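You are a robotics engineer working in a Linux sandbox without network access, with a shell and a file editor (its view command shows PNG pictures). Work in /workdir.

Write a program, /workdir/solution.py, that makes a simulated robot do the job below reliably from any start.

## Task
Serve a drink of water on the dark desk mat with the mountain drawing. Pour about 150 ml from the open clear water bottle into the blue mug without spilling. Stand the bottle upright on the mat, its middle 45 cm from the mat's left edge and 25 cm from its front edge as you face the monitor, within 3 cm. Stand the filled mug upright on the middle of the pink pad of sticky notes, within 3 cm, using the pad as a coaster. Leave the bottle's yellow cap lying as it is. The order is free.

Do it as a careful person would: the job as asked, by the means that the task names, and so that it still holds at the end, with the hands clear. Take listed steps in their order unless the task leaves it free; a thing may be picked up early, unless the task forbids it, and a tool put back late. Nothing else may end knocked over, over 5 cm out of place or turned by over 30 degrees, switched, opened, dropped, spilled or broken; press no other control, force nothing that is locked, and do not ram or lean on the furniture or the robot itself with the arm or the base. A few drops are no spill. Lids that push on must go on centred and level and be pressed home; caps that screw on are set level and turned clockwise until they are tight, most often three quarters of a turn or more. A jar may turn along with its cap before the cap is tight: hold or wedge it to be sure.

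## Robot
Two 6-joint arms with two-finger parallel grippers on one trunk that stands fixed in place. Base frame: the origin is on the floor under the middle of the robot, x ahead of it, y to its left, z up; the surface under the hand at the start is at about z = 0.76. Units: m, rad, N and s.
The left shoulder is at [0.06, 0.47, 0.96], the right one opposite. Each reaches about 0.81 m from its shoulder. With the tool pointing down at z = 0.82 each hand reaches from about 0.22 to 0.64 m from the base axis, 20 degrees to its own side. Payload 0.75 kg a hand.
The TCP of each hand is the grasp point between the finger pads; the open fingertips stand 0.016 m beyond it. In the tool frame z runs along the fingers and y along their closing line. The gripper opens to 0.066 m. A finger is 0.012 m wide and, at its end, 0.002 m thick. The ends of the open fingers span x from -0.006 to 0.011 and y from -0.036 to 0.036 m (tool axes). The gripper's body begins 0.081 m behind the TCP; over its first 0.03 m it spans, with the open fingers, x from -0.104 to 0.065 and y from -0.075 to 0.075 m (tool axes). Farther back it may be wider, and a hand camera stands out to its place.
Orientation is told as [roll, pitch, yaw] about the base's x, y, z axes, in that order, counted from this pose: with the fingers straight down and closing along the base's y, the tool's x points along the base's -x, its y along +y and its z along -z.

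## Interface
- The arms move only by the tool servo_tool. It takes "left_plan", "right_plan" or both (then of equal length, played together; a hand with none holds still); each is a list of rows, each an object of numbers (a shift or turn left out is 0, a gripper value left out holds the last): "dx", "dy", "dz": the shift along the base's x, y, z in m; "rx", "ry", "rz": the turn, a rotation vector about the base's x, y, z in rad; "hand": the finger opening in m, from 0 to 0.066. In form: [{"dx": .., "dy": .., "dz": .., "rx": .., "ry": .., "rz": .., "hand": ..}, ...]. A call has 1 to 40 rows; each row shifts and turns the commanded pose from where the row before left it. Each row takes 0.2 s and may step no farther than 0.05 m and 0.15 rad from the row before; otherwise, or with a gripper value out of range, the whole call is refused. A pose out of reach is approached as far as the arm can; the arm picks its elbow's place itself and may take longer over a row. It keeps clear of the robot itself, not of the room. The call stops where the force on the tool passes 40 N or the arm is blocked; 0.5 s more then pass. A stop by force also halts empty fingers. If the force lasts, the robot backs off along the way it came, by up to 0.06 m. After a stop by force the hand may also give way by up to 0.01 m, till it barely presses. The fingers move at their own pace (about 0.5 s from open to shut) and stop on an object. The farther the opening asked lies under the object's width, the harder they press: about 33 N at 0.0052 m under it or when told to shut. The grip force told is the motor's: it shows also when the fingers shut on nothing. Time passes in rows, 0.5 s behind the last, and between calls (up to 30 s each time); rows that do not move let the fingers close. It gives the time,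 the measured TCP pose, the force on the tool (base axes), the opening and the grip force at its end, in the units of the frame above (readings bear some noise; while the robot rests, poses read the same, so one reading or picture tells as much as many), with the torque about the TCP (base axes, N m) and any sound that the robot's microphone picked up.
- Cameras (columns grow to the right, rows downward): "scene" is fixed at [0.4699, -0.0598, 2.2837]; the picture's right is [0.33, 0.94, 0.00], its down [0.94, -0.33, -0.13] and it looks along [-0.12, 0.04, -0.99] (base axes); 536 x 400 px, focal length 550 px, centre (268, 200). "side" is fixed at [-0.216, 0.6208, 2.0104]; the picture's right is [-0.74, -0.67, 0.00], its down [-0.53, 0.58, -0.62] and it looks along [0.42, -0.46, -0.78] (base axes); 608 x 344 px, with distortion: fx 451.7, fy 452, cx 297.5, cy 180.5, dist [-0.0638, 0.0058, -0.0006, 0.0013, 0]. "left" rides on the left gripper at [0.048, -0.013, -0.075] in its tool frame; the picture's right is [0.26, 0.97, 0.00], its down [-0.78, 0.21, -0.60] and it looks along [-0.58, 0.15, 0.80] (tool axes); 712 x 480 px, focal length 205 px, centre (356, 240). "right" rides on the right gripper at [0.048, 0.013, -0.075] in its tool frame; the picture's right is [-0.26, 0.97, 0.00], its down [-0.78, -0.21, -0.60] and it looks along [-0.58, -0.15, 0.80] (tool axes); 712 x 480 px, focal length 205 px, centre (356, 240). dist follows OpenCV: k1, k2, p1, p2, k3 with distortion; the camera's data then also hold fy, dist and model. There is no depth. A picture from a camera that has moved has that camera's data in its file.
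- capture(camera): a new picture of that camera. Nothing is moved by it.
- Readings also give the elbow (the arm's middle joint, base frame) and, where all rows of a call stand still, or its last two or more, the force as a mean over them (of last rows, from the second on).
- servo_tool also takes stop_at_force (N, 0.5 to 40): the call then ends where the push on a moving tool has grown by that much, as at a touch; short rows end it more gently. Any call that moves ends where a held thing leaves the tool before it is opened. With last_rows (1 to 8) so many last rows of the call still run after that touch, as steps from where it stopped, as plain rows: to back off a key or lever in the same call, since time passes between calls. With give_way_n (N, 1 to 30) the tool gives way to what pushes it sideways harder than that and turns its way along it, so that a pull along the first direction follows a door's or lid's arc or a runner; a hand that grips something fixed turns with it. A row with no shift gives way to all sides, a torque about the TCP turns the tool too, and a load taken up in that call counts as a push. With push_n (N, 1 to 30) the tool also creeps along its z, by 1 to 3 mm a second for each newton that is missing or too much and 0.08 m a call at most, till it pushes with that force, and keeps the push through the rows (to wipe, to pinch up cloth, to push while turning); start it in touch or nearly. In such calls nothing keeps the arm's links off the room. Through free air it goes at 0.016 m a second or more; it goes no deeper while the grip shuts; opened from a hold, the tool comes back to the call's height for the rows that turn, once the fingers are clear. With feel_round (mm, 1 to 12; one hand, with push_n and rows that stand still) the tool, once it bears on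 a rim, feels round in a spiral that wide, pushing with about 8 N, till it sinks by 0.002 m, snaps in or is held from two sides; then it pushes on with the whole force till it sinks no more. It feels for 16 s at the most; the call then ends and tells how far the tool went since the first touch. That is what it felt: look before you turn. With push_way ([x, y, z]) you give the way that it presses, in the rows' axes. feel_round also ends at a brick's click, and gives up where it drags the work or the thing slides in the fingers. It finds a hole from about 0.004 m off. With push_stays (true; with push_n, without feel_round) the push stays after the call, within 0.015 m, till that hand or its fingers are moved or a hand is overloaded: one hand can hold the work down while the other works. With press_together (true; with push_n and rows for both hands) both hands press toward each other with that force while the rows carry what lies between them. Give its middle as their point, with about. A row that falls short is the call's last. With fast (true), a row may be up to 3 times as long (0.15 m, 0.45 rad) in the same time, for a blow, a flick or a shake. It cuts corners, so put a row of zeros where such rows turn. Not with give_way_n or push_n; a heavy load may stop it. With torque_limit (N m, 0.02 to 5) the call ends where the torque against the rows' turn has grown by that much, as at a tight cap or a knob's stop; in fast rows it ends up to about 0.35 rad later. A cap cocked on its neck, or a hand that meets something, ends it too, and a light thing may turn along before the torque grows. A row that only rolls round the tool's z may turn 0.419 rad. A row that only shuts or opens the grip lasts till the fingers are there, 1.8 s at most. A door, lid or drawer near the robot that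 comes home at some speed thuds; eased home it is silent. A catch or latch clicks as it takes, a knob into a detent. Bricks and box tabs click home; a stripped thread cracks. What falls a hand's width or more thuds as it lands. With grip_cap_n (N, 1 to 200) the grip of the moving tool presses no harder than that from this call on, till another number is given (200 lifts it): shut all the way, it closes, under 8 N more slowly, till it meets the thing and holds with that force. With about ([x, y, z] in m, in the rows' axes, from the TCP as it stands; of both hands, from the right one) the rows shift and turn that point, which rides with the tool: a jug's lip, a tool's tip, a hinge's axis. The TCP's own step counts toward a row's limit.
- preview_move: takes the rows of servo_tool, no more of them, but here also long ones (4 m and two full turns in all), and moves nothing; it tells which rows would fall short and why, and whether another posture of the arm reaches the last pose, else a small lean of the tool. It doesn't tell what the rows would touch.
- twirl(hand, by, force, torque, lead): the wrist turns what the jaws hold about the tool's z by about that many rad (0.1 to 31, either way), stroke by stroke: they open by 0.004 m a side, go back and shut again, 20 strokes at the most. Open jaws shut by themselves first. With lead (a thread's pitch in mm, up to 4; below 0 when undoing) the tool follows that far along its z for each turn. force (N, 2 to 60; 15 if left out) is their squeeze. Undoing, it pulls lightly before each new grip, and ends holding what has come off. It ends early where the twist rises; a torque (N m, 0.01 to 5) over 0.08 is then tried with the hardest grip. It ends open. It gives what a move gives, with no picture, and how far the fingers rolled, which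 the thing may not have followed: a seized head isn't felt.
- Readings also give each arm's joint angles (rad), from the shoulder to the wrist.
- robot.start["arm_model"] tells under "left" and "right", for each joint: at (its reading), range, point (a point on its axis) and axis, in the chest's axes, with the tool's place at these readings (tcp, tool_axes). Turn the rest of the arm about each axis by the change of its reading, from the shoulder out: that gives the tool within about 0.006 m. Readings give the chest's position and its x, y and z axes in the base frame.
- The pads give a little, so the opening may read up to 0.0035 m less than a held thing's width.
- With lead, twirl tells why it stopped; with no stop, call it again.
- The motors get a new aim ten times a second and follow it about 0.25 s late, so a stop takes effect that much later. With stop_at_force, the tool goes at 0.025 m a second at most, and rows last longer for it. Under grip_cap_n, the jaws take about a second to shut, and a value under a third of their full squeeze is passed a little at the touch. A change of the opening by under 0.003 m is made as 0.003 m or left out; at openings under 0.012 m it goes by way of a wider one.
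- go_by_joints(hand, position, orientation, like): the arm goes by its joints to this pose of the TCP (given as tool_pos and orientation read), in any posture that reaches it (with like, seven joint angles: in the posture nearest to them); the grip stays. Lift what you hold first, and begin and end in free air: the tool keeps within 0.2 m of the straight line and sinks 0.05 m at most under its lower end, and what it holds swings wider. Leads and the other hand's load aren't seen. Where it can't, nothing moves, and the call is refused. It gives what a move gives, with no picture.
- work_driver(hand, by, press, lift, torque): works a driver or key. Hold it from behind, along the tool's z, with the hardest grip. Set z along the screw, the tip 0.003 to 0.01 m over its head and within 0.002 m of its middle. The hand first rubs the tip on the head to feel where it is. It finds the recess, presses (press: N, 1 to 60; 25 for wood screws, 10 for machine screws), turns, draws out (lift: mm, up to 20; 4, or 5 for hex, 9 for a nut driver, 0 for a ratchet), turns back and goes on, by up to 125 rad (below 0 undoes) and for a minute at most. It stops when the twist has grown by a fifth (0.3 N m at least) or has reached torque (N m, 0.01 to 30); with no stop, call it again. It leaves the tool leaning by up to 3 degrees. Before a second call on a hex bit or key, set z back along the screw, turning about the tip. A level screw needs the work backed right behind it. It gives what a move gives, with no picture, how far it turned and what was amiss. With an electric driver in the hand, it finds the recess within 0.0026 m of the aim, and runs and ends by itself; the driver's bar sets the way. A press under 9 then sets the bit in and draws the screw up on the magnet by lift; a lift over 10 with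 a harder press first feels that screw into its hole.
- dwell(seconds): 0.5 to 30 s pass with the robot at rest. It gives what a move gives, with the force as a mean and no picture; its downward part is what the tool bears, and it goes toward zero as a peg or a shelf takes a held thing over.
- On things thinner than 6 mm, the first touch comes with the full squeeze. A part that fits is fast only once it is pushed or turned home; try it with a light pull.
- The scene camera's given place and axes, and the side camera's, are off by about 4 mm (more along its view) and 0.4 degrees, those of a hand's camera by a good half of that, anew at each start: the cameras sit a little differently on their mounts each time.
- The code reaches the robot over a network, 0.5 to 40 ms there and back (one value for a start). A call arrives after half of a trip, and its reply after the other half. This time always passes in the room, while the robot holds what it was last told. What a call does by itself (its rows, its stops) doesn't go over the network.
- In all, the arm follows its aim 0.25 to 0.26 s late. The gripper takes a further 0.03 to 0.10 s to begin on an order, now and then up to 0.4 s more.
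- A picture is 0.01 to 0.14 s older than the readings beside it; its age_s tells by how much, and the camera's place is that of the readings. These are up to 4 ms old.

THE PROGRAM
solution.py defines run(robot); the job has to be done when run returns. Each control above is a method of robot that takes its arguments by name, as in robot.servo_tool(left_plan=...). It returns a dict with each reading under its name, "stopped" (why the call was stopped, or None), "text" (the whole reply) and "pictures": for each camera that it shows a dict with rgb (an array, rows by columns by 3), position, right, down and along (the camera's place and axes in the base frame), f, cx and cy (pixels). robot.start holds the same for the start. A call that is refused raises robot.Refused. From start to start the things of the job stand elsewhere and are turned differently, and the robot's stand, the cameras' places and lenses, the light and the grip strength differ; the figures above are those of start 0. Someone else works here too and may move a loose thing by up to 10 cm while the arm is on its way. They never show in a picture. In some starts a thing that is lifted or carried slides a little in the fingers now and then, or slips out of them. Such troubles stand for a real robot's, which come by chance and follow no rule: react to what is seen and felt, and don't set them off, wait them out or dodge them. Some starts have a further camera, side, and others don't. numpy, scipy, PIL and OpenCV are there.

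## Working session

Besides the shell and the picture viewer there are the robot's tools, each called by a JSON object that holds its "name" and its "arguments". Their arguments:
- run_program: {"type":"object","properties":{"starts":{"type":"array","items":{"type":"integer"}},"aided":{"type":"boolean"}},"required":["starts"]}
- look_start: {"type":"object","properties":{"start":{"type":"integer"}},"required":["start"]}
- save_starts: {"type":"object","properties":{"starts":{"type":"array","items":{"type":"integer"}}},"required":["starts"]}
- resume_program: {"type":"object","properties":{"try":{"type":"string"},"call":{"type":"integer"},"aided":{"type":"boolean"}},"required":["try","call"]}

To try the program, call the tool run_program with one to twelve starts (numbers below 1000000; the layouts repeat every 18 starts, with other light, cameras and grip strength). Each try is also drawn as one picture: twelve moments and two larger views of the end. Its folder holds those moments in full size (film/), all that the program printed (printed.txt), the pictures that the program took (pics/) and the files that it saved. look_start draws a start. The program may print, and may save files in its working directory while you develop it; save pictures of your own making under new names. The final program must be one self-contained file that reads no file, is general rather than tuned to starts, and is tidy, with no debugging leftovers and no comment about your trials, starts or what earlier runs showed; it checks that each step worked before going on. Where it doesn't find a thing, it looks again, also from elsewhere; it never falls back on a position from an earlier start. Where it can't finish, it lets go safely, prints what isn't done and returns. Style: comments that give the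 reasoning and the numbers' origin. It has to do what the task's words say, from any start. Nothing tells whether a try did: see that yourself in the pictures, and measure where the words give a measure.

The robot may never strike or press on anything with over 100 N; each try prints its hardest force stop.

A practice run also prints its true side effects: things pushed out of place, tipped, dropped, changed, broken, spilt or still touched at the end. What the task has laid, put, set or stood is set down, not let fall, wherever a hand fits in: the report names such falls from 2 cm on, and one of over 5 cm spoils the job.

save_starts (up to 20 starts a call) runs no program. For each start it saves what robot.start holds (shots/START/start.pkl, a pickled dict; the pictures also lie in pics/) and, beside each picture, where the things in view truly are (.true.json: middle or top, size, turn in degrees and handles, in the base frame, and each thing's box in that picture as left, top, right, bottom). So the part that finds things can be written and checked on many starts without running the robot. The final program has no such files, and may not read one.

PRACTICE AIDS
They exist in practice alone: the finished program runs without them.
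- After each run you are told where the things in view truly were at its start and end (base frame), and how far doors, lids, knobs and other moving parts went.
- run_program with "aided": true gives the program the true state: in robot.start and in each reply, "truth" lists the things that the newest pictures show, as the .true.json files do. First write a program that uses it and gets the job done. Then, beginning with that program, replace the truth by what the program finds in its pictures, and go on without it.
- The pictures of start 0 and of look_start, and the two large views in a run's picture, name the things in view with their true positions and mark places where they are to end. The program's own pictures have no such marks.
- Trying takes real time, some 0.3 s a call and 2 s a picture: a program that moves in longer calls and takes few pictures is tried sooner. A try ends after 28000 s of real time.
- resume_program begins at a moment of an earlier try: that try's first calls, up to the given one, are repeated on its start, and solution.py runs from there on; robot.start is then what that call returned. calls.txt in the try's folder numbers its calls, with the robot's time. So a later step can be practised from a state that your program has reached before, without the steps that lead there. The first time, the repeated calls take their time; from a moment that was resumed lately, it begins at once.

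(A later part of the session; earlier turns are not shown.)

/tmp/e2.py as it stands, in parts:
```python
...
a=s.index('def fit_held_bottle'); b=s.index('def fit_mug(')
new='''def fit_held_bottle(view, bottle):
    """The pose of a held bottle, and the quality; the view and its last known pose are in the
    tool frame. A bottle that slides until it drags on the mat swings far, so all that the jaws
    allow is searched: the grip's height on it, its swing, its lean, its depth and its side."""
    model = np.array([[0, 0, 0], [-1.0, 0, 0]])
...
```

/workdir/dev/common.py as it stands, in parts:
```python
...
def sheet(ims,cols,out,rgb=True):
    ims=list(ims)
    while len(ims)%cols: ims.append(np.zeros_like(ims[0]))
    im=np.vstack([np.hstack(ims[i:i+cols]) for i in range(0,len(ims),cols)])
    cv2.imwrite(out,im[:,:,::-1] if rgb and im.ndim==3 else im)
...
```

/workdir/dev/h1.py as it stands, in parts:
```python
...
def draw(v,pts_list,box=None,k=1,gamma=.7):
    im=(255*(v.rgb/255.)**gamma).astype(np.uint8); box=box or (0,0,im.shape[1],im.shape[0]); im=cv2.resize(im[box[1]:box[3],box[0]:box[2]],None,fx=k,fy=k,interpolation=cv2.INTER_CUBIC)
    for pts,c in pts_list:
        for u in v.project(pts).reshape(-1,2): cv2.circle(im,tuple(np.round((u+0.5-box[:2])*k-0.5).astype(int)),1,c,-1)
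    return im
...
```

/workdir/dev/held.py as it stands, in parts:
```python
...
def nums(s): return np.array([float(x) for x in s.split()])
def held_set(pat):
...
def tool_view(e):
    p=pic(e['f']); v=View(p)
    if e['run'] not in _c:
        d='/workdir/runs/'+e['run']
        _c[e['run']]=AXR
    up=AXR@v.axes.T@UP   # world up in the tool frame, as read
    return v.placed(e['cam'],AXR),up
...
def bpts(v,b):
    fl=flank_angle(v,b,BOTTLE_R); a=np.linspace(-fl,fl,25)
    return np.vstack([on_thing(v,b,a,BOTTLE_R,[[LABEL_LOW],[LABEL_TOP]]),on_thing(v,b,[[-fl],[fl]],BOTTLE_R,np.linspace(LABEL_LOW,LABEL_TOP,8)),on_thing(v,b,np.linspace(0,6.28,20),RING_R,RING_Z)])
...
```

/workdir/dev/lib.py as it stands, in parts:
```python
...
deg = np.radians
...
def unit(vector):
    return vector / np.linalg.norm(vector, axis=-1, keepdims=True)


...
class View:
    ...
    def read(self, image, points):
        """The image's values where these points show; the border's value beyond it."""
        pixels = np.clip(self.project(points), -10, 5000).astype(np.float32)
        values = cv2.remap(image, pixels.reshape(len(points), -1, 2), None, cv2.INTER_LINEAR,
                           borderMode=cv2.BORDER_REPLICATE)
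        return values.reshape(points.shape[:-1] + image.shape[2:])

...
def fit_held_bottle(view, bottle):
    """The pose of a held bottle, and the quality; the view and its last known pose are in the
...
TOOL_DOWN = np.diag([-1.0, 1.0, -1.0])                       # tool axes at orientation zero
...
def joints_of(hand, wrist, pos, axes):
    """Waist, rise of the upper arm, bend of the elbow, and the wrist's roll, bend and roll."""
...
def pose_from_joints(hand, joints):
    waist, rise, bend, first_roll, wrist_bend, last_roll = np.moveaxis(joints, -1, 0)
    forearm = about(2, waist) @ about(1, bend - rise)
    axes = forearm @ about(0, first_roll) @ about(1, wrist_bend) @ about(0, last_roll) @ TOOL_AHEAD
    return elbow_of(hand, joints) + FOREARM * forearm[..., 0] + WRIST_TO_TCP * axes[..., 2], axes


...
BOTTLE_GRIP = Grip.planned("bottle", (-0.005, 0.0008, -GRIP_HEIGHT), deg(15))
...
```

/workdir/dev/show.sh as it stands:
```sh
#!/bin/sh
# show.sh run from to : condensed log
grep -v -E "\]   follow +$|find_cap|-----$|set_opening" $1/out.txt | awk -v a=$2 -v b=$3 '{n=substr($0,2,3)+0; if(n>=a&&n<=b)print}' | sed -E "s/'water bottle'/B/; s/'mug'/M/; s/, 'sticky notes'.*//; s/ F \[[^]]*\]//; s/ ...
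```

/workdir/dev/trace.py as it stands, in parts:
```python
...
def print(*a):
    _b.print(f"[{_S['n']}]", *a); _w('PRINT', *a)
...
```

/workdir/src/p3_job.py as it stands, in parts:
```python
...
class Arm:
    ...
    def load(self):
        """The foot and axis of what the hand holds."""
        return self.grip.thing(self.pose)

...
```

```bash
cd /workdir; for s in 1055 1059 1060 1062; do echo "== $s"; grep -E "INJECT|check_load|undo_swing|PRINT|put_aside|TEXT" runs/021_start$s/out.txt | cut -c1-170 | awk '/INJECT/{p=9} /Setback/{p=7} p>0{print; p--}'; done; echo; dev/show.sh runs/021_start1055 9 18; grep -c "FAILED" runs/02[01]*/out.txt | tr '\n' ' '
```

```text
== 1055
[ 14   13.0] PRINT Setback: the mug is not where it was.
[ 29   27.6]   check_load mug height 78.5 axis(tool) [-19.5  -2.2 -53.8] loose False foot [343.7 376.7 793.6] tilt 8.0 (1.0s)
[ 34   32.5]   check_load mug height 77.2 axis(tool) [-18.8  -1.3 -54.1] loose False foot [333.2 267.  799.7] tilt 0.3 (1.2s)
[ 37   36.1]   check_load mug height 77.6 axis(tool) [-19.5  -1.4 -53.8] loose False foot [320.1 150.8 796.8] tilt 1.9 (1.2s)
[ 40   39.8]   check_load mug height 77.6 axis(tool) [-19.4  -1.5 -53.9] loose False foot [307.   26.9 795.6] tilt 2.5 (1.1s)
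[ 43   43.5]   check_load mug height 77.0 axis(tool) [-18.4  -1.5 -54.2] loose False foot [285.2 -97.1 796.8] tilt 0.6 (1.1s)
[ 83   95.6]   check_load bottle height 90.0 axis(tool) [-55.    0.3 -16.1] loose False foot [472.3  12.9 774.9] tilt 0.5 (1.4s)
[ 89  101.0] INJECT before
[ 90  104.8]   TEXT ['stopped in row 3 (right hand): the held thing left the tool; the commanded pose is now the measured one'] stopped in row 3 (right hand): the held th
[ 94  107.1]   check_load bottle height 138.4 axis(tool) [-43.9   0.5 -36.8] loose True foot [474.  -30.3 771.5] tilt 24.6 (1.5s)
[ 94  107.1] PRINT Setback: the bottle has slid in the fingers.
[ 95  107.1] put_aside -----
[ 96  107.1]   check_load bottle height 138.3 axis(tool) [-43.8   0.5 -36.9] loose True foot [474.  -30.1 771.6] tilt 24.8 (1.8s)
[ 96  107.1] undo_swing -----
[ 98  113.2]   check_load bottle height 139.1 axis(tool) [-55.4   0.7 -14.6] loose True foot [476.3 -26.8 762.1] tilt 0.6 (1.6s)
[102  117.1]   check_load bottle height 138.6 axis(tool) [-53.7   0.  -20. ] loose True foot [469.8 -45.  774.4] tilt 3.4 (1.8s)
[106  121.4]   check_load bottle height 139.0 axis(tool) [-54.    0.5 -19. ] loose True foot [465.5 -81.6 797.3] tilt 1.6 (1.6s)
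[250  237.3] INJECT after
[255  243.6]   check_load bottle height 89.8 axis(tool) [-52.5   0.2 -22.9] loose False foot [ 433.6 -126.1  789.5] tilt 7.2 (1.5s)
[258  247.0]   check_load bottle height 89.8 axis(tool) [-52.5   0.2 -22.9] loose False foot [ 439.6 -100.7  790.3] tilt 5.9 (1.5s)
[261  250.4]   check_load bottle height 89.8 axis(tool) [-52.5   0.2 -22.9] loose False foot [445.6 -75.8 790.6] tilt 4.5 (1.4s)
[264  253.8]   check_load bottle height 89.8 axis(tool) [-52.5   0.2 -23. ] loose False foot [449.7 -47.1 790. ] tilt 2.9 (1.5s)
[267  256.8]   check_load bottle height 89.8 axis(tool) [-52.5   0.3 -23. ] loose False foot [454.1  -3.7 789.3] tilt 1.4 (1.5s)
[270  259.8]   check_load bottle height 89.8 axis(tool) [-52.5   0.4 -23. ] loose False foot [458.2  40.2 790.6] tilt 0.1 (1.5s)
[285  284.2] PRINT Done: the drink is served.
== 1059
[ 73   84.5] INJECT before
[ 75   88.4]   TEXT ['stopped in row 1 (right hand): the held thing left the tool; the commanded pose is now the measured one'] stopped in row 1 (right hand): the held th
[ 75   88.4] PRINT Setback: stopped in row 1 (right hand): the held thing left the tool; the commanded pose is now the measured one.
[ 76   88.4] put_aside -----
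[ 77   88.4]   check_load bottle height 118.7 axis(tool) [-46.6  -4.3 -33.1] loose True foot [ 489.8 -260.8  767.6] tilt 20.4 (1.4s)
[ 77   88.4] undo_swing -----
[ 79   92.0]   check_load bottle height 94.8 axis(tool) [-46.4   7.4 -32.7] loose True foot [ 536.2 -271.3  791.6] tilt 22.3 (1.4s)
[ 82   95.1]   check_load bottle height 117.8 axis(tool) [-46.5  -4.6 -33.2] loose True foot [ 487.4 -259.2  766.8] tilt 17.1 (1.4s)
[ 86   99.8]   check_load bottle height 123.2 axis(tool) [-49.4  -5.6 -28.6] loose True foot [ 479.1 -298.2  784.1] tilt 1.4 (1.5s)
[132  155.3] PRINT Setback: the bottle has slid in the fingers.
[133  155.3] put_aside -----
[134  155.3]   check_load bottle height 113.1 axis(tool) [-53.    1.1 -21.8] loose True foot [ 494.2 -352.6  768.3] tilt 7.3 (1.3s)
[134  155.3] undo_swing -----
[138  161.5]   check_load bottle height 113.3 axis(tool) [-53.    1.3 -21.8] loose True foot [ 477.  -323.2  793.4] tilt 0.5 (1.4s)
[176  210.4]   check_load bottle height 111.1 axis(tool) [-54.5   0.2 -17.8] loose False foot [ 472.6 -330.2  766.5] tilt 2.0 (1.4s)
[182  215.2]   check_load bottle height 111.1 axis(tool) [-54.5   0.4 -17.8] loose False foot [ 472.  -281.2  795.4] tilt 0.6 (1.4s)
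[286  279.7] INJECT after
[291  285.1]   check_load bottle height 111.4 axis(tool) [-54.2   0.7 -18.6] loose False foot [461.1 -81.1 790.9] tilt 0.7 (1.6s)
[294  288.2]   check_load bottle height 111.4 axis(tool) [-54.2   0.8 -18.6] loose False foot [ 464.  -121.9  795.6] tilt 0.4 (1.6s)
[297  291.3]   check_load bottle height 111.4 axis(tool) [-54.2   0.5 -18.6] loose False foot [ 465.5 -164.5  795.5] tilt 0.2 (1.6s)
[300  294.3]   check_load bottle height 111.4 axis(tool) [-54.2   0.5 -18.6] loose False foot [ 472.4 -206.4  794.5] tilt 0.4 (1.6s)
[327  329.9]   check_load mug height 80.6 axis(tool) [  0.5  11.6 -56.1] loose False foot [324.4   8.4 771.8] tilt 13.0 (1.1s)
[332  336.6]   check_load mug height 87.8 axis(tool) [  1.1   0.7 -57.3] loose False foot [ 324.5 -110.9  815.8] tilt 11.5 (1.1s)
[336  341.9]   check_load mug height 87.4 axis(tool) [  1.9   2.6 -57.2] loose False foot [ 319.5 -170.9  804.3] tilt 2.3 (1.0s)
[339  345.4]   check_load mug height 93.7 axis(tool) [  2.    1.3 -57.2] loose False foot [ 339.7 -271.7  799.6] tilt 1.9 (0.9s)
== 1060
[ 37   46.2] INJECT before
[ 42   51.3]   check_load bottle height 116.5 axis(tool) [-49.3  -0.4 -29.2] loose True foot [ 459.1 -204.8  761.3] tilt 14.9 (1.5s)
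[ 42   51.3] PRINT Setback: the bottle has slid in the fingers.
[ 43   51.3] put_aside -----
[ 44   51.3]   check_load bottle height 116.5 axis(tool) [-49.3  -0.5 -29.2] loose True foot [ 459.  -204.6  761.3] tilt 15.0 (1.6s)
[ 44   51.3] undo_swing -----
[ 46   56.3]   check_load bottle height 95.8 axis(tool) [-46.7   5.3 -32.7] loose True foot [ 503.6 -181.4  787.1] tilt 21.4 (1.3s)
[ 48   59.1]   check_load bottle height 118.5 axis(tool) [-56.5   1.2  -9.6] loose True foot [ 483.3 -192.7  758.1] tilt 4.8 (1.6s)
[ 52   63.4]   check_load bottle height 114.3 axis(tool) [-57.1   0.3  -5.2] loose True foot [ 467.  -169.6  793.3] tilt 5.5 (1.3s)
[187  176.8] INJECT after
[192  181.6]   check_load bottle height 88.4 axis(tool) [-54.9  -0.3 -16.5] loose False foot [ 472.2 -154.7  791.5] tilt 0.3 (1.6s)
[195  184.3]   check_load bottle height 87.4 axis(tool) [-54.8  -0.3 -16.7] loose False foot [ 470.6 -178.6  794.4] tilt 0.2 (1.6s)
[198  186.9]   check_load bottle height 87.3 axis(tool) [-54.8  -0.3 -16.8] loose False foot [ 465.9 -204.2  794.3] tilt 0.6 (1.4s)
[224  222.5]   check_load mug height 74.7 axis(tool) [-23.8  -2.3 -52.1] loose False foot [419.7  24.4 772.7] tilt 1.9 (0.8s)
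[229  227.8]   check_load mug height 71.4 axis(tool) [-13.   -2.8 -55.7] loose False foot [344.2 -47.2 826.4] tilt 12.7 (0.8s)
[233  233.4]   check_load mug height 77.3 axis(tool) [-11.2   0.1 -56.2] loose False foot [ 307.3 -141.1  800.4] tilt 3.0 (0.9s)
[236  236.8]   check_load mug height 77.5 axis(tool) [-10.   -0.3 -56.4] loose False foot [ 297.  -225.8  808. ] tilt 1.7 (0.9s)
[247  248.9] PRINT Done: the drink is served.
== 1062
[ 69   82.3] INJECT before
[ 74   85.8]   check_load bottle height 128.7 axis(tool) [-54.5   1.4 -17.5] loose True foot [465.1 -71.9 765.7] tilt 1.6 (1.6s)
[ 74   85.8] PRINT Setback: the bottle has slid in the fingers.
[ 75   85.8] put_aside -----
[ 76   85.8]   check_load bottle height 128.9 axis(tool) [-54.6   1.1 -17.4] loose True foot [463.9 -71.6 765.4] tilt 1.6 (1.8s)
[ 76   85.8] undo_swing -----
[ 80   92.2]   check_load bottle height 128.5 axis(tool) [-54.5   1.6 -17.7] loose True foot [431.5 -70.3 792.6] tilt 0.6 (1.7s)
[ 83   95.4]   check_load bottle height 126.7 axis(tool) [-53.8   1.5 -19.8] loose True foot [398.5 -60.8 796.6] tilt 2.3 (1.8s)
[ 86   98.6]   check_load bottle height 129.7 axis(tool) [-53.7   2.  -19.8] loose True foot [353.7 -67.7 792.9] tilt 0.7 (1.7s)
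[217  210.8] INJECT after
[222  214.8]   check_load bottle height 89.5 axis(tool) [-55.    0.3 -16.2] loose False foot [438.8 -45.1 792.8] tilt 0.1 (1.7s)
[225  218.1]   check_load bottle height 89.6 axis(tool) [-55.    0.6 -16.2] loose False foot [468.5 -67.3 795. ] tilt 0.5 (1.6s)
[238  238.1] PRINT Done: the drink is served.

[ 9 8.7] truth {B: ([478, 16, 870], 0), M: ([424, 363, 811], 0)
[ 9 8.7] find_pad [283.1 -91.5 763. ] q 0.88 
[ 9 8.7] find_mug [418. 340.3 763. ] q 1.01 
[ 9 8.7] fit_rim [418.2 340.9 763. ] q 0.68 
[ 9 8.7] find_bottle [474. 12.3 763. ] q 0.27 
[ 10 8.7] truth {B: ([478, 16, 870], 0), M: ([424, 363, 811], 0)
[ 10 8.7] locate span 3 [-5.9 0.4 -0.7] [-0. -0.6 -0.1] (0.5s)
[ 10 8.7] correct left offs [-2.2 1.7 1.4 1.8 -0.7 -2.4] q [ 3.6 104.1 116. -11.1 70.7 52.5] 
[ 10 8.7] plan_route room [85. 54.8] min 54.8 len 161.5 
[ 11 11.2] move left to [384.9 325.3 931. ] err(tool) [4.1 0.5 0.1] rot [ 0.1 0. -0.3] w 0.0301 sl [ 2. 16. 7. 5. 5. 5.] 
[ 12 11.2] truth {B: ([478, 16, 870], 0), M: ([424, 363, 811], 0)
[ 12 11.2] locate span 3 [ 2.7 2.1 -2.1] [ 0.3 -0.2 0.2] (0.5s)
[ 12 11.2] correct left offs [-1.8 1.2 1.3 1.9 -1.2 -2. ] q [ -9. 81.7 113.9 -33.9 46.2 76.1] 
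[ 12 11.2] find_mug [418.2 341. 763. ] q 0.93 
[ 12 11.2] fit_rim [419.1 340. 763. ] q 0.86 
[ 12 11.2] fit_rim [419.1 340. 763. ] q 0.86 
[ 13 13] move left to [385.8 324.3 876. ] err(tool) [-1.2 -1.4 -0.2] rot [-0.1 -0.4 -0. ] w 0.0301 sl [ 2. 16. 7. 5. 5. 5.] 
[ 14 13] truth {B: ([478, 16, 870], 0), M: ([357, 398, 811], 0)
[ 14 13] locate span 3 [ 0.2 -0.3 -0.8] [-0.1 -0. -0. ] (0.4s)
[ 14 13] correct left offs [-1.8 1. 1.3 1.5 -1.3 -1.6] q [-10.3 75.3 118.3 -42.3 36.7 85.7] 
[ 14 13] find_mug [388.2 357. 763. ] q 0.12 
[ 14 13] fit_rim [389. 353.4 763. ] q 0.12 
[ 14 13] fit_rim [419.5 340.6 763. ] q 0.05 
[ 14 13] PRINT Setback: the mug is not where it was.
[ 15 13] truth {B: ([478, 16, 870], 0), M: ([342, 406, 811], 0)
[ 15 13] find_pad [283.3 -91.5 763. ] q 0.87 
[ 15 13] find_mug [338. 384.3 763. ] q 0.00 
[ 15 13] find_bottle [474. 12.3 763. ] q 0.27 
[ 16 15.3] move left to [385.2 322.4 933. ] err(tool) [ 0.3 -0.7 3.1] rot [0.1 0.5 0.1] w 0.0301 sl [ 2. 16. 7. 5. 5. 5.] 
[ 16 15.3] plan_route room [54. 59.1] min 54.0 len 300.6 
[ 17 18] move left to [ 240. 550. 1060.] err(tool) [-2. 1.3 -4.4] rot [-0.5 -0.4 0.6] w 0.0301 sl [ 2. 16. 7. 5. 5. 5.] 
[ 18 18] truth {B: ([478, 16, 870], 0), M: ([342, 406, 811], 0)
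[ 18 18] find_pad [283.3 -91.5 763. ] q 0.87 
[ 18 18] find_mug [338. 384.3 763. ] q 1.09 
[ 18 18] fit_rim [337.9 384. 763. ] q 0.72 
[ 18 18] find_handle 99.0 
[ 18 18] find_bottle [474. 12.3 763. ] q 0.27 
[ 18 18] carry_mug left pitch 62.0 side 1.0 az -62.2->-68.3 to [283.3 -91.5 773. ] merit 18.0
[ 18 18] plan_route room [58.7 54.8] min 54.8 len 235.3 
runs/020_start1031/out.txt:0 runs/020_start1033/out.txt:0 runs/020_start1047/out.txt:0 runs/020_start1052/out.txt:0 runs/020_start1053/out.txt:0 runs/020_start1054/out.txt:0 runs/020_start1055/out.txt:4 runs/020_start1056/out.txt:0 runs/020_start1057/out.txt:0 runs/021_start1052/out.txt:0 runs/021_start1055/out.txt:2 runs/021_start1058/out.txt:0 runs/021_start1059/out.txt:0 runs/021_start1060/out.txt:0 runs/021_start1061/out.txt:0 runs/021_start1062/out.txt:0 runs/021_start1063/out.txt:0 
```

```bash
cd /workdir; dev/show.sh runs/021_start1059 72 90 | grep -v -E "find_(pad|mug|bottle)|fit_rim|plan_route" | cut -c1-150; echo; dev/show.sh runs/021_start1060 40 56 | grep -v -E "find_(pad|mug|bottle)|fit_rim|plan_route" | cut -c1-150; cat dev/held.py dev/w10.py
```

```text
[ 72 84.5] truth {B: ([446, -276, 899], 1), M: ([321, 48, 811], 0)
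[ 73 84.5] truth {B: ([446, -276, 899], 1), M: ([321, 48, 811], 0)
[ 73 84.5] fit_held_bottle q 1.57 foot [86.1 0.2 20.1] axis [-55.1 -0.1 -15.7] (1.5s)
[ 73 84.5] check_load bottle height 88.3 axis(tool) [-55.1 -0.1 -15.7] loose False foot [ 453.6 -276.2 792.3] tilt 0.2 (1.5s)
[ 73 84.5] INJECT before
[ 75 88.4] TEXT ['stopped in row 1 (right hand): the held thing left the tool; the commanded pose is now the measured one'] stopped in row 1 (right ha
[ 75 88.4] PRINT Setback: stopped in row 1 (right hand): the held thing left the tool; the commanded pose is now the measured one.
[ 76 88.4] truth {B: ([432, -276, 870], 25), M: ([321, 48, 811], 0)
[ 77 88.4] truth {B: ([432, -276, 870], 25), M: ([321, 48, 811], 0)
[ 77 88.4] fit_held_bottle q 1.86 foot [101.4 8.2 61.8] axis [-46.6 -4.3 -33.1] (1.4s)
[ 77 88.4] check_load bottle height 118.7 axis(tool) [-46.6 -4.3 -33.1] loose True foot [ 489.8 -260.8 767.6] tilt 20.4 (1.4s)
[ 78 92] follow load [ 535.9 -250.8 766. ] tilt 21.4 
[ 78 92] move right to [ 497.5 -259. 873.8] err(tool) [-6.7 -3.6 2.5] rot [ 0.4 -1.2 -0.6] w 0.0536 sl [ 3. 16. 7. 5. 6. 3.] 
[ 79 92] truth {B: ([474, -264, 870], 2), M: ([321, 48, 811], 0)
[ 79 92] fit_held_bottle q 1.73 foot [ 77.3 -12.5 53.4] axis [-46.4 7.4 -32.7] (1.3s)
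[ 79 92] check_load bottle height 94.8 axis(tool) [-46.4 7.4 -32.7] loose True foot [ 536.2 -271.3 791.6] tilt 22.3 (1.4s)
[ 80 95.1] follow load [ 498.7 -281.1 788.8] tilt 13.0 
[ 80 95.1] move right to [ 485.5 -297. 883.4] err(tool) [ 3.2 12.1 -0.8] rot [-1.1 1. 2.4] w 0.0536 sl [ 3. 16. 7. 5. 6. 3.] 
[ 81 95.1] truth {B: ([450, -294, 871], 19), M: ([321, 48, 811], 0)
[ 82 95.1] truth {B: ([450, -294, 871], 19), M: ([321, 48, 811], 0)
[ 82 95.1] fit_held_bottle q 1.88 foot [100.7 9.7 61. ] axis [-46.5 -4.6 -33.2] (1.4s)
[ 82 95.1] check_load bottle height 117.8 axis(tool) [-46.5 -4.6 -33.2] loose True foot [ 487.4 -259.2 766.8] tilt 17.1 (1.4s)
[ 83 98.7] follow load [ 483.3 -270.4 777.9] tilt 5.8 
[ 83 98.7] move right to [ 481.4 -261.9 910.9] err(tool) [15.8 -5.1 3.2] rot [ 0.6 1.8 -1. ] w 0.0536 sl [ 3. 16. 7. 5. 6. 3.] 
[ 84 99.8] follow load [ 482.7 -296.9 789.3] tilt 6.8 
[ 84 99.8] move right to [ 476.1 -299.6 903.4] err(tool) [-4.3 -0.4 -0.2] rot [-0.2 -0.2 -0.1] w 0.0536 sl [ 3. 16. 7. 5. 6. 3.] 
[ 85 99.8] truth {B: ([450, -312, 899], 13), M: ([321, 48, 811], 0)
[ 86 99.8] truth {B: ([450, -312, 899], 13), M: ([321, 48, 811], 0)
[ 86 99.8] fit_held_bottle q 1.87 foot [107. 10.9 60.1] axis [-49.4 -5.6 -28.6] (1.5s)
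[ 86 99.8] check_load bottle height 123.2 axis(tool) [-49.4 -5.6 -28.6] loose True foot [ 479.1 -298.2 784.1] tilt 1.4 (1.5s)
[ 87 102.4] follow load [ 478.1 -299.9 792.5] tilt 1.8 
[ 87 102.4] move right to [ 476.1 -298.7 916.2] err(tool) [ 1. -0.7 -0.8] rot [-0. 0.2 -0.2] w 0.0536 sl [ 3. 16. 7. 5. 5. 3.] 
[ 88 103.6] follow load [ 477.3 -322.1 795.2] tilt 3.0 
[ 88 103.6] move right to [ 474.6 -326.4 916.2] err(tool) [-2. 1.4 -1.1] rot [-0.1 -0.9 0.5] w 0.0536 sl [ 3. 16. 7. 5. 5. 3.] 
[ 89 103.6] truth {B: ([448, -341, 909], 15), M: ([321, 48, 811], 0)
[ 90 103.6] truth {B: ([448, -341, 909], 15), M: ([321, 48, 811], 0)
[ 90 103.6] fit_held_bottle q 1.85 foot [105.3 10.9 60.8] axis [-48.5 -5.6 -29.9] (1.7s)
[ 90 103.6] check_load bottle height 122.0 axis(tool) [-48.5 -5.6 -29.9] loose True foot [ 478.4 -321.2 796.4] tilt 4.6 (1.7s)

[ 40 51.3] follow load [ 444.3 -216.9 789.3] tilt 0.8 
[ 40 51.3] move right to [ 447.6 -212.9 878.6] err(tool) [ 1.4 0.2 -1.4] rot [-0.3 0.1 -0.1] w 0.0527 sl [ 2. 16. 7. 5. 5. 5.] 
[ 41 51.3] truth {B: ([424, -228, 871], 23), M: ([423, 46, 811], 0)
[ 42 51.3] truth {B: ([424, -228, 871], 23), M: ([423, 46, 811], 0)
[ 42 51.3] fit_held_bottle q 1.95 foot [107.8 -0.5 46.6] axis [-49.3 -0.4 -29.2] (1.5s)
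[ 42 51.3] check_load bottle height 116.5 axis(tool) [-49.3 -0.4 -29.2] loose True foot [ 459.1 -204.8 761.3] tilt 14.9 (1.5s)
[ 42 51.3] PRINT Setback: the bottle has slid in the fingers.
[ 43 51.3] truth {B: ([424, -227, 871], 23), M: ([423, 46, 811], 0)
[ 44 51.3] truth {B: ([424, -227, 871], 23), M: ([423, 46, 811], 0)
[ 44 51.3] fit_held_bottle q 1.95 foot [107.8 -0.3 46.6] axis [-49.3 -0.5 -29.2] (1.5s)
[ 44 51.3] check_load bottle height 116.5 axis(tool) [-49.3 -0.5 -29.2] loose True foot [ 459. -204.6 761.3] tilt 15.0 (1.6s)
[ 45 56.3] follow load [ 485.2 -181.8 760.4] tilt 16.3 
[ 45 56.3] move right to [ 468.9 -194.2 869.6] err(tool) [-7. -0.5 0.1] rot [ 0.4 -1.3 0.5] w 0.0527 sl [ 2. 16. 7. 5. 5. 5.] 
[ 46 56.3] truth {B: ([447, -207, 872], 7), M: ([423, 46, 811], 0)
[ 46 56.3] fit_held_bottle q 1.89 foot [ 78.4 -12. 53.9] axis [-46.7 5.3 -32.7] (1.3s)
[ 46 56.3] check_load bottle height 95.8 axis(tool) [-46.7 5.3 -32.7] loose True foot [ 503.6 -181.4 787.1] tilt 21.4 (1.3s)
[ 47 59.1] follow load [ 531.6 -160.9 785.6] tilt 21.3 
[ 47 59.1] move right to [ 502.3 -178.5 874.4] err(tool) [-0.7 5.7 0.5] rot [-0.7 -0. 0.2] w 0.0527 sl [ 2. 16. 7. 5. 5. 5.] 
[ 48 59.1] truth {B: ([475, -188, 872], 11), M: ([423, 46, 811], 0)
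[ 48 59.1] fit_held_bottle q 1.20 foot [119.2 -4.5 5.2] axis [-56.5 1.2 -9.6] (1.6s)
[ 48 59.1] check_load bottle height 118.5 axis(tool) [-56.5 1.2 -9.6] loose True foot [ 483.3 -192.7 758.1] tilt 4.8 (1.6s)
[ 49 62.3] follow load [ 482.2 -200.2 778.7] tilt 2.0 
[ 49 62.3] move right to [ 493.2 -181.4 911.5] err(tool) [14.9 -4. 0.5] rot [ 0.3 1.8 -0.6] w 0.0525 sl [ 2. 16. 7. 5. 5. 5.] 
[ 50 63.4] follow load [ 479.2 -162.3 787. ] tilt 1.2 
[ 50 63.4] move right to [ 490. -147.1 901.6] err(tool) [-3.3 -0.8 -1.9] rot [ 0.7 -0.2 0. ] w 0.0525 sl [ 2. 16. 7. 5. 5. 5.] 
[ 51 63.4] truth {B: ([466, -163, 901], 6), M: ([423, 46, 811], 0)
[ 52 63.4] truth {B: ([466, -163, 901], 6), M: ([423, 46, 811], 0)
[ 52 63.4] fit_held_bottle q 1.65 foot [115.6 -1.6 -9.6] axis [-57.1 0.3 -5.2] (1.3s)
[ 52 63.4] check_load bottle height 114.3 axis(tool) [-57.1 0.3 -5.2] loose True foot [ 467. -169.6 793.3] tilt 5.5 (1.3s)
[ 53 66.1] follow load [ 471.7 -127.9 791. ] tilt 2.7 
[ 53 66.1] move right to [ 487.9 -107.8 906.2] err(tool) [ 2. -1.7 0.1] rot [-0.2 -0.1 -0.2] w 0.0525 sl [ 2. 16. 7. 5. 5. 5.] 
[ 54 66.1] truth {B: ([467, -124, 899], 4), M: ([423, 46, 811], 0)
[ 55 66.1] truth {B: ([467, -123, 900], 3), M: ([423, 46, 811], 0)
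[ 55 66.1] fit_held_bottle q 1.64 foot [115.9 -0.9 -9.8] axis [-57.1 -0. -5.2] (1.5s)
[ 55 66.1] check_load bottle height 114.5 axis(tool) [-57.1 -0. -5.2] loose True foot [ 471.1 -127.5 790.7] tilt 2.7 (1.6s)
[ 56 69.2] follow load [473.8 -82.2 793.5] tilt 0.0 
[ 56 69.2] move right to [486.3 -67. 907.5] err(tool) [-0.5 0.1 0.5] rot [-0.1 -0. -0. ] w 0.0525 sl [ 2. 16. 7. 5. 5. 5.] 
"""pictures of the held bottle, in the tool frame"""
from h1 import *
def pics_by_call(d):
    ns=[int(l.split()[0]) for l in open(d+'/calls.txt') if 'capture' in l]
    fs=sorted(f for f in glob.glob(d+'/pics/*.png') if not f.split('/')[-1].startswith('000'))
    return dict(zip(ns,fs))
AX=Rot.from_matrix(np.array([[-0.26,0.97,0],[-0.78,-0.21,-0.60],[-0.58,-0.15,0.80]]).T).as_matrix()
def nums(s): return np.array([float(x) for x in s.split()])
def held_set(pat):
    out=[]
    for run in runs(pat):
        d='/workdir/runs/'+run; P=pics_by_call(d); T=truths(d); txt=open(d+'/out.txt').read()
        m=re.search(r'find_camera right \[([^]]*)\]',txt)
        if not m: continue
        cam=nums(m[1])/1000
        take=re.search(r'\[ *(\d+) +[\d.]+\] +take right width ([\d.]+) foot\(tool\) \[([^]]*)\]',txt)
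        if run.startswith('014'):
            if not take: continue
            ns=[n for n in P if n>int(take[1])]
        else: ns=[int(x) for x in re.findall(r'\[ *(\d+) +[\d.]+\] +check_load bottle',txt)]
        for n in ns:
            if 'right' in P[n]: out.append(dict(run=run,n=n,f=P[n],cam=cam,truth=T.get(n,{}).get('water bottle')))
    return out
_c={}
def tool_view(e):
    p=pic(e['f']); v=View(p)
    if e['run'] not in _c:
        d='/workdir/runs/'+e['run']
        _c[e['run']]=AXR
    up=AXR@v.axes.T@UP   # world up in the tool frame, as read
    return v.placed(e['cam'],AXR),up
st=load(0); _v=View(st['pictures']['right']); _ax=Rot.from_euler('xyz',st['right_orientation']).as_matrix()@TOOL_DOWN
AXR=_ax.T@_v.axes
def bpts(v,b):
    fl=flank_angle(v,b,BOTTLE_R); a=np.linspace(-fl,fl,25)
    return np.vstack([on_thing(v,b,a,BOTTLE_R,[[LABEL_LOW],[LABEL_TOP]]),on_thing(v,b,[[-fl],[fl]],BOTTLE_R,np.linspace(LABEL_LOW,LABEL_TOP,8)),on_thing(v,b,np.linspace(0,6.28,20),RING_R,RING_Z)])
if __name__=='__main__':
    S=held_set('014'); print(len(S)); print(AXR.T.round(3)*100)
    for r in sorted({e['run'] for e in S}): print(r,[(e['n'],e['truth'] and e['truth'][1]) for e in S if e['run']==r], re.findall('drag .*',open('/workdir/runs/'+r+'/out.txt').read()))
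    ims=[]
    for e in [e for e in S if e['run'][-4:] in sys.argv[1:]]:
        im=pic(e['f'])['rgb']; im=(255*(im/255.)**.7).astype(np.uint8)[:,130:600]; im=cv2.resize(im,None,fx=.55,fy=.55,interpolation=cv2.INTER_AREA); cv2.putText(im,f"{e['run'][-2:]} {e['n']} {e['truth'] and e['truth'][1]}",(5,20),0,.6,(255,255,0),2); ims.append(im)
    sheet(ims,6,'/workdir/v/a.png')
from held import *
ims=[]
for e in held_set('020_start1052')+held_set('020_start1055'):
    if (e['run'][-2:],e['n']) in (('52',87),('52',92),('52',101),('55',81),('55',90),('55',142)):
        v,up=tool_view(e); b,q=fit_held_bottle(v,(BOTTLE_GRIP.foot,BOTTLE_GRIP.axis))
        print(e['run'],e['n'],q,'axis',np.degrees(np.arcsin(b[1])),'up(tool,read)',np.degrees(np.arcsin(up)),e['truth'])
        im=draw(v,[(bpts(v,b),(255,0,0))],(60,0,680,480)); cv2.putText(im,f"{e['run'][-4:]} {e['n']} {q:.2f}",(5,20),0,.6,(255,255,0),2); ims.append(im)
sheet(ims,3,'/workdir/v/a.png')
```

```bash
cd /workdir/dev; cat > w13.py <<'E'
from held import *
ims=[]
for e in held_set('021_start1059')+held_set('021_start1060'):
    if (e['run'][-2:],e['n']) in (('59',77),('59',79),('59',86),('60',42),('60',46),('60',48)):
        v,up=tool_view(e); b,q=fit_held_bottle(v,(BOTTLE_GRIP.foot,BOTTLE_GRIP.axis))
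        print(e['run'],e['n'],q,'axis',np.degrees(np.arcsin(b[1])),'foot',b[0]*1000,'up(tool,read)',np.degrees(np.arcsin(up)),e['truth'])
        im=draw(v,[(bpts(v,b),(255,0,0))],(60,0,680,480)); cv2.putText(im,f"{e['run'][-4:]} {e['n']} {q:.2f}",(5,20),0,.6,(255,255,0),2); ims.append(im)
sheet(ims,3,'/workdir/v/a.png')
E
python w13.py; cat h1.py | head -40
```

```text
021_start1059 77 1.8642839072529098 axis [-54.2  -4.2 -35.5] foot [100.9   7.9  62.1] up(tool,read) [-73.    2.1 -16.8] ([432.0, -276.0, 870.0], 25)
021_start1059 79 1.8343679059930773 axis [-71.    1.3 -18.9] foot [108.5  -3.8  21.2] up(tool,read) [-74.3   1.4 -15.6] ([474.0, -264.0, 870.0], 2)
021_start1059 86 1.8674817020357568 axis [-59.3  -5.5 -30.1] foot [106.6  10.7  60.3] up(tool,read) [-59.9  -3.5 -29.9] ([450.0, -312.0, 899.0], 13)
021_start1060 42 1.9434341082376951 axis [-59.4  -0.4 -30.6] foot [107.7  -0.6  46.6] up(tool,read) [-72.3  -0.3 -17.7] ([424.0, -228.0, 871.0], 23)
021_start1060 46 1.8862248263985526 axis [-54.6   5.3 -34.9] foot [ 78.3 -12.1  53.8] up(tool,read) [-73.7   0.  -16.3] ([447.0, -207.0, 872.0], 7)
021_start1060 48 1.1953355935289294 axis [-80.2   1.2  -9.7] foot [119.2  -4.6   5.2] up(tool,read) [-73.7   0.4 -16.3] ([475.0, -188.0, 872.0], 11)
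from common import *
from lib import *
import sys,re,ast
np.set_printoptions(precision=1,suppress=True,linewidth=200)
def truths(d):
    T={}
    for l in open(d+'/out.txt'):
        m=re.match(r'\[ *(\d+) +[\d.]+\] +truth (.*)',l)
        if m: T[int(m[1])]=ast.literal_eval(m[2])
    return T
def draw(v,pts_list,box=None,k=1,gamma=.7):
    im=(255*(v.rgb/255.)**gamma).astype(np.uint8); box=box or (0,0,im.shape[1],im.shape[0]); im=cv2.resize(im[box[1]:box[3],box[0]:box[2]],None,fx=k,fy=k,interpolation=cv2.INTER_CUBIC)
    for pts,c in pts_list:
        for u in v.project(pts).reshape(-1,2): cv2.circle(im,tuple(np.round((u+0.5-box[:2])*k-0.5).astype(int)),1,c,-1)
    return im
def mugpts(v,m):
    a=np.linspace(0,2*np.pi,70); dist=np.linalg.norm(np.cross(v.pos-m[0],m[1])); fl=np.arccos(min(MUG_R/dist,.99))
    return np.vstack([on_thing(v,m,a,MUG_R,MUG_H),on_thing(v,m,np.linspace(-fl,fl,20),MUG_R,0.0),on_thing(v,m,[[-fl],[fl]],MUG_R,np.linspace(0,MUG_H,20))])
def runs(pat): return [d.split('/')[-1] for d in sorted(glob.glob('/workdir/runs/'+(pat[:-1] if pat.endswith('/') else pat+'*')))]
if __name__=='__main__':
    ims=[]
    for run in runs('00[67]'):
        d,L,P=runlog(run+'/'); T=truths(d)
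        es=[e for e in L if e['kind']=='fit_held_mug']
        for i,e in enumerate(es):
            v=View(pic(P[e['n']])).placed(e['pos'],e['axes']); (f,u),q=e['fit']
            print(run,e['n'],e['cam'],'prior tilt %.1f fit tilt %.1f true'%(np.degrees(np.arccos(e['start'][1][2])),np.degrees(np.arccos(u[2]))),T[e['n']]['mug'][1],'dz %.1f'%((f+u*.0475)[2]*1000-T[e['n']]['mug'][0][2]),'q %.2f'%q)
            if i==0:
                im=draw(v,[(mugpts(v,e['start']),(0,255,0)),(mugpts(v,(f,u)),(255,0,0))],(100,0,612,400)); cv2.putText(im,run,(5,390),0,.6,(255,255,0),1); ims.append(im)
    sheet(ims,3,'/workdir/v/a.png')
```

View /workdir/v/a.png

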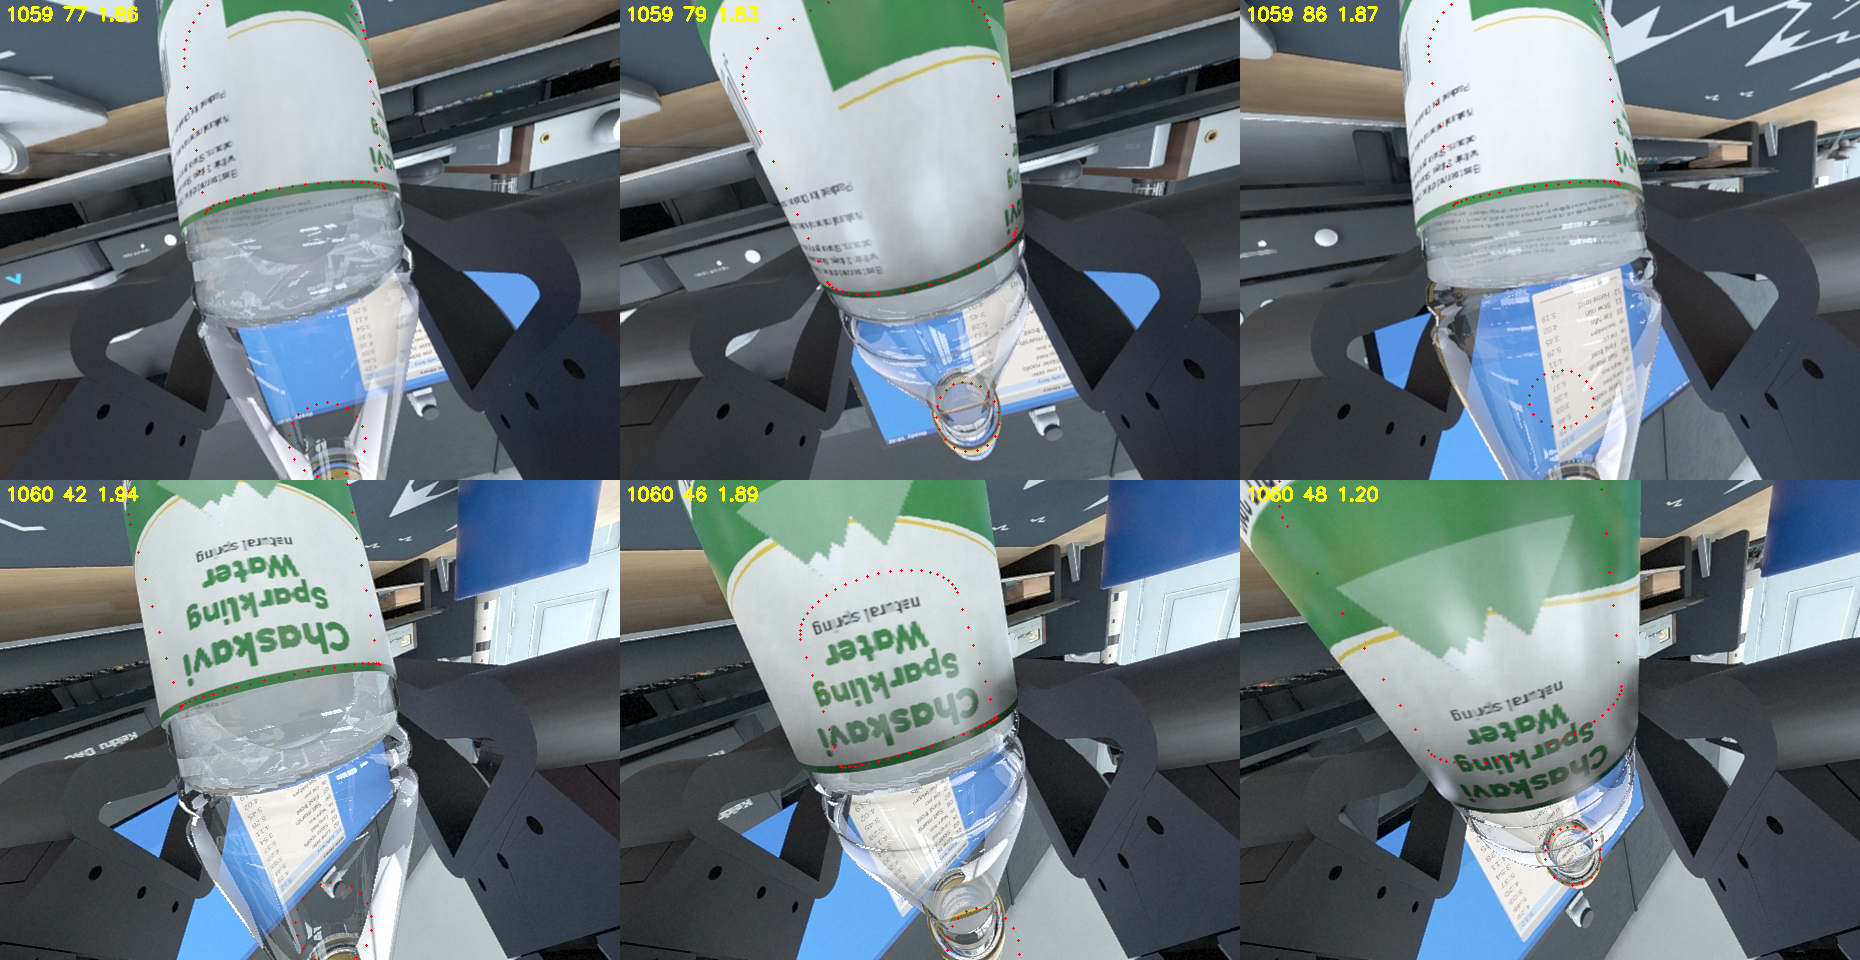

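```bash
cd /workdir/dev; cat > w14.py <<'E'
"""test set: held-bottle pictures with the hand's pose, and the truth"""
from held import *
import time
def build():
    out=[]
    for e in held_set('020')+held_set('021')+held_set('022'):
        d='/workdir/runs/'+e['run']; n=e['n']
        if e['truth'] is None: continue
        key=e['run']
        if key not in C: C[key]=(pickle.load(open(d+'/log.pkl','rb')),open(d+'/out.txt').read())
        Lg,txt=C[key]
        q=[x for x in Lg if x['kind'] in('servo_tool','go_by_joints') and x['n']<=n][-1]['r']
        ax=Rot.from_euler('xyz',q['right_orientation']).as_matrix()@TOOL_DOWN
        j=joints_of('right',-1,np.array(q['right_tool_pos']),ax)
        off=[nums(m[2]) for m in re.finditer(r'\[ *(\d+) +[\d.]+\] +correct right offs \[([^]]*)\]',txt) if int(m[1])<=n][-1]
        e['pose']=pose_from_joints('right',j+deg(off))
        prev=[m for m in re.finditer(r'\[ *(\d+) +[\d.]+\] +(fit_held_bottle q [\d.]+ foot \[([^]]*)\] axis \[([^]]*)\]|take right)',txt) if int(m[1])<n]
        m=prev[-1]
        e['known']=(BOTTLE_GRIP.foot,BOTTLE_GRIP.axis) if m[3] is None else (nums(m[3])/1000,unit(deg(nums(m[4]))))
        out.append(e)
    return out
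C={}
def judge(e,b):
    p,R=e['pose']; f,a=p+R@b[0],R@b[1]
    return np.degrees(np.arccos(a[2]))-e['truth'][1], (f+0.107*a)[2]*1000-e['truth'][0][2]
if __name__=='__main__':
    S=build(); pickle.dump(S,open('/tmp/held_set.pkl','wb')); print(len(S))
    hard=[e for e in S if 5<e['truth'][1]<38]; print(len(hard),[(e['run'][2:],e['n'],e['truth'][1]) for e in hard])
E
python w14.py
```

```text
237
38 [('0_start1052', 92, 23), ('0_start1052', 94, 23), ('0_start1052', 98, 10), ('0_start1052', 101, 11), ('0_start1055', 81, 32), ('0_start1055', 83, 33), ('0_start1055', 86, 10), ('0_start1055', 90, 9), ('0_start1055', 92, 9), ('0_start1055', 95, 9), ('0_start1055', 98, 9), ('0_start1055', 101, 9), ('0_start1055', 104, 9), ('0_start1055', 106, 9), ('0_start1055', 109, 9), ('0_start1055', 112, 9), ('0_start1055', 115, 9), ('0_start1055', 118, 9), ('0_start1055', 121, 9), ('0_start1055', 124, 9), ('0_start1055', 127, 10), ('0_start1055', 130, 10), ('0_start1055', 133, 10), ('0_start1055', 136, 10), ('0_start1055', 139, 10), ('0_start1055', 142, 10), ('1_start1055', 94, 24), ('1_start1055', 96, 24), ('1_start1055', 255, 7), ('1_start1059', 77, 25), ('1_start1059', 82, 19), ('1_start1059', 86, 13), ('1_start1059', 90, 15), ('1_start1060', 42, 23), ('1_start1060', 44, 23), ('1_start1060', 46, 7), ('1_start1060', 48, 11), ('1_start1060', 52, 6)]
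```

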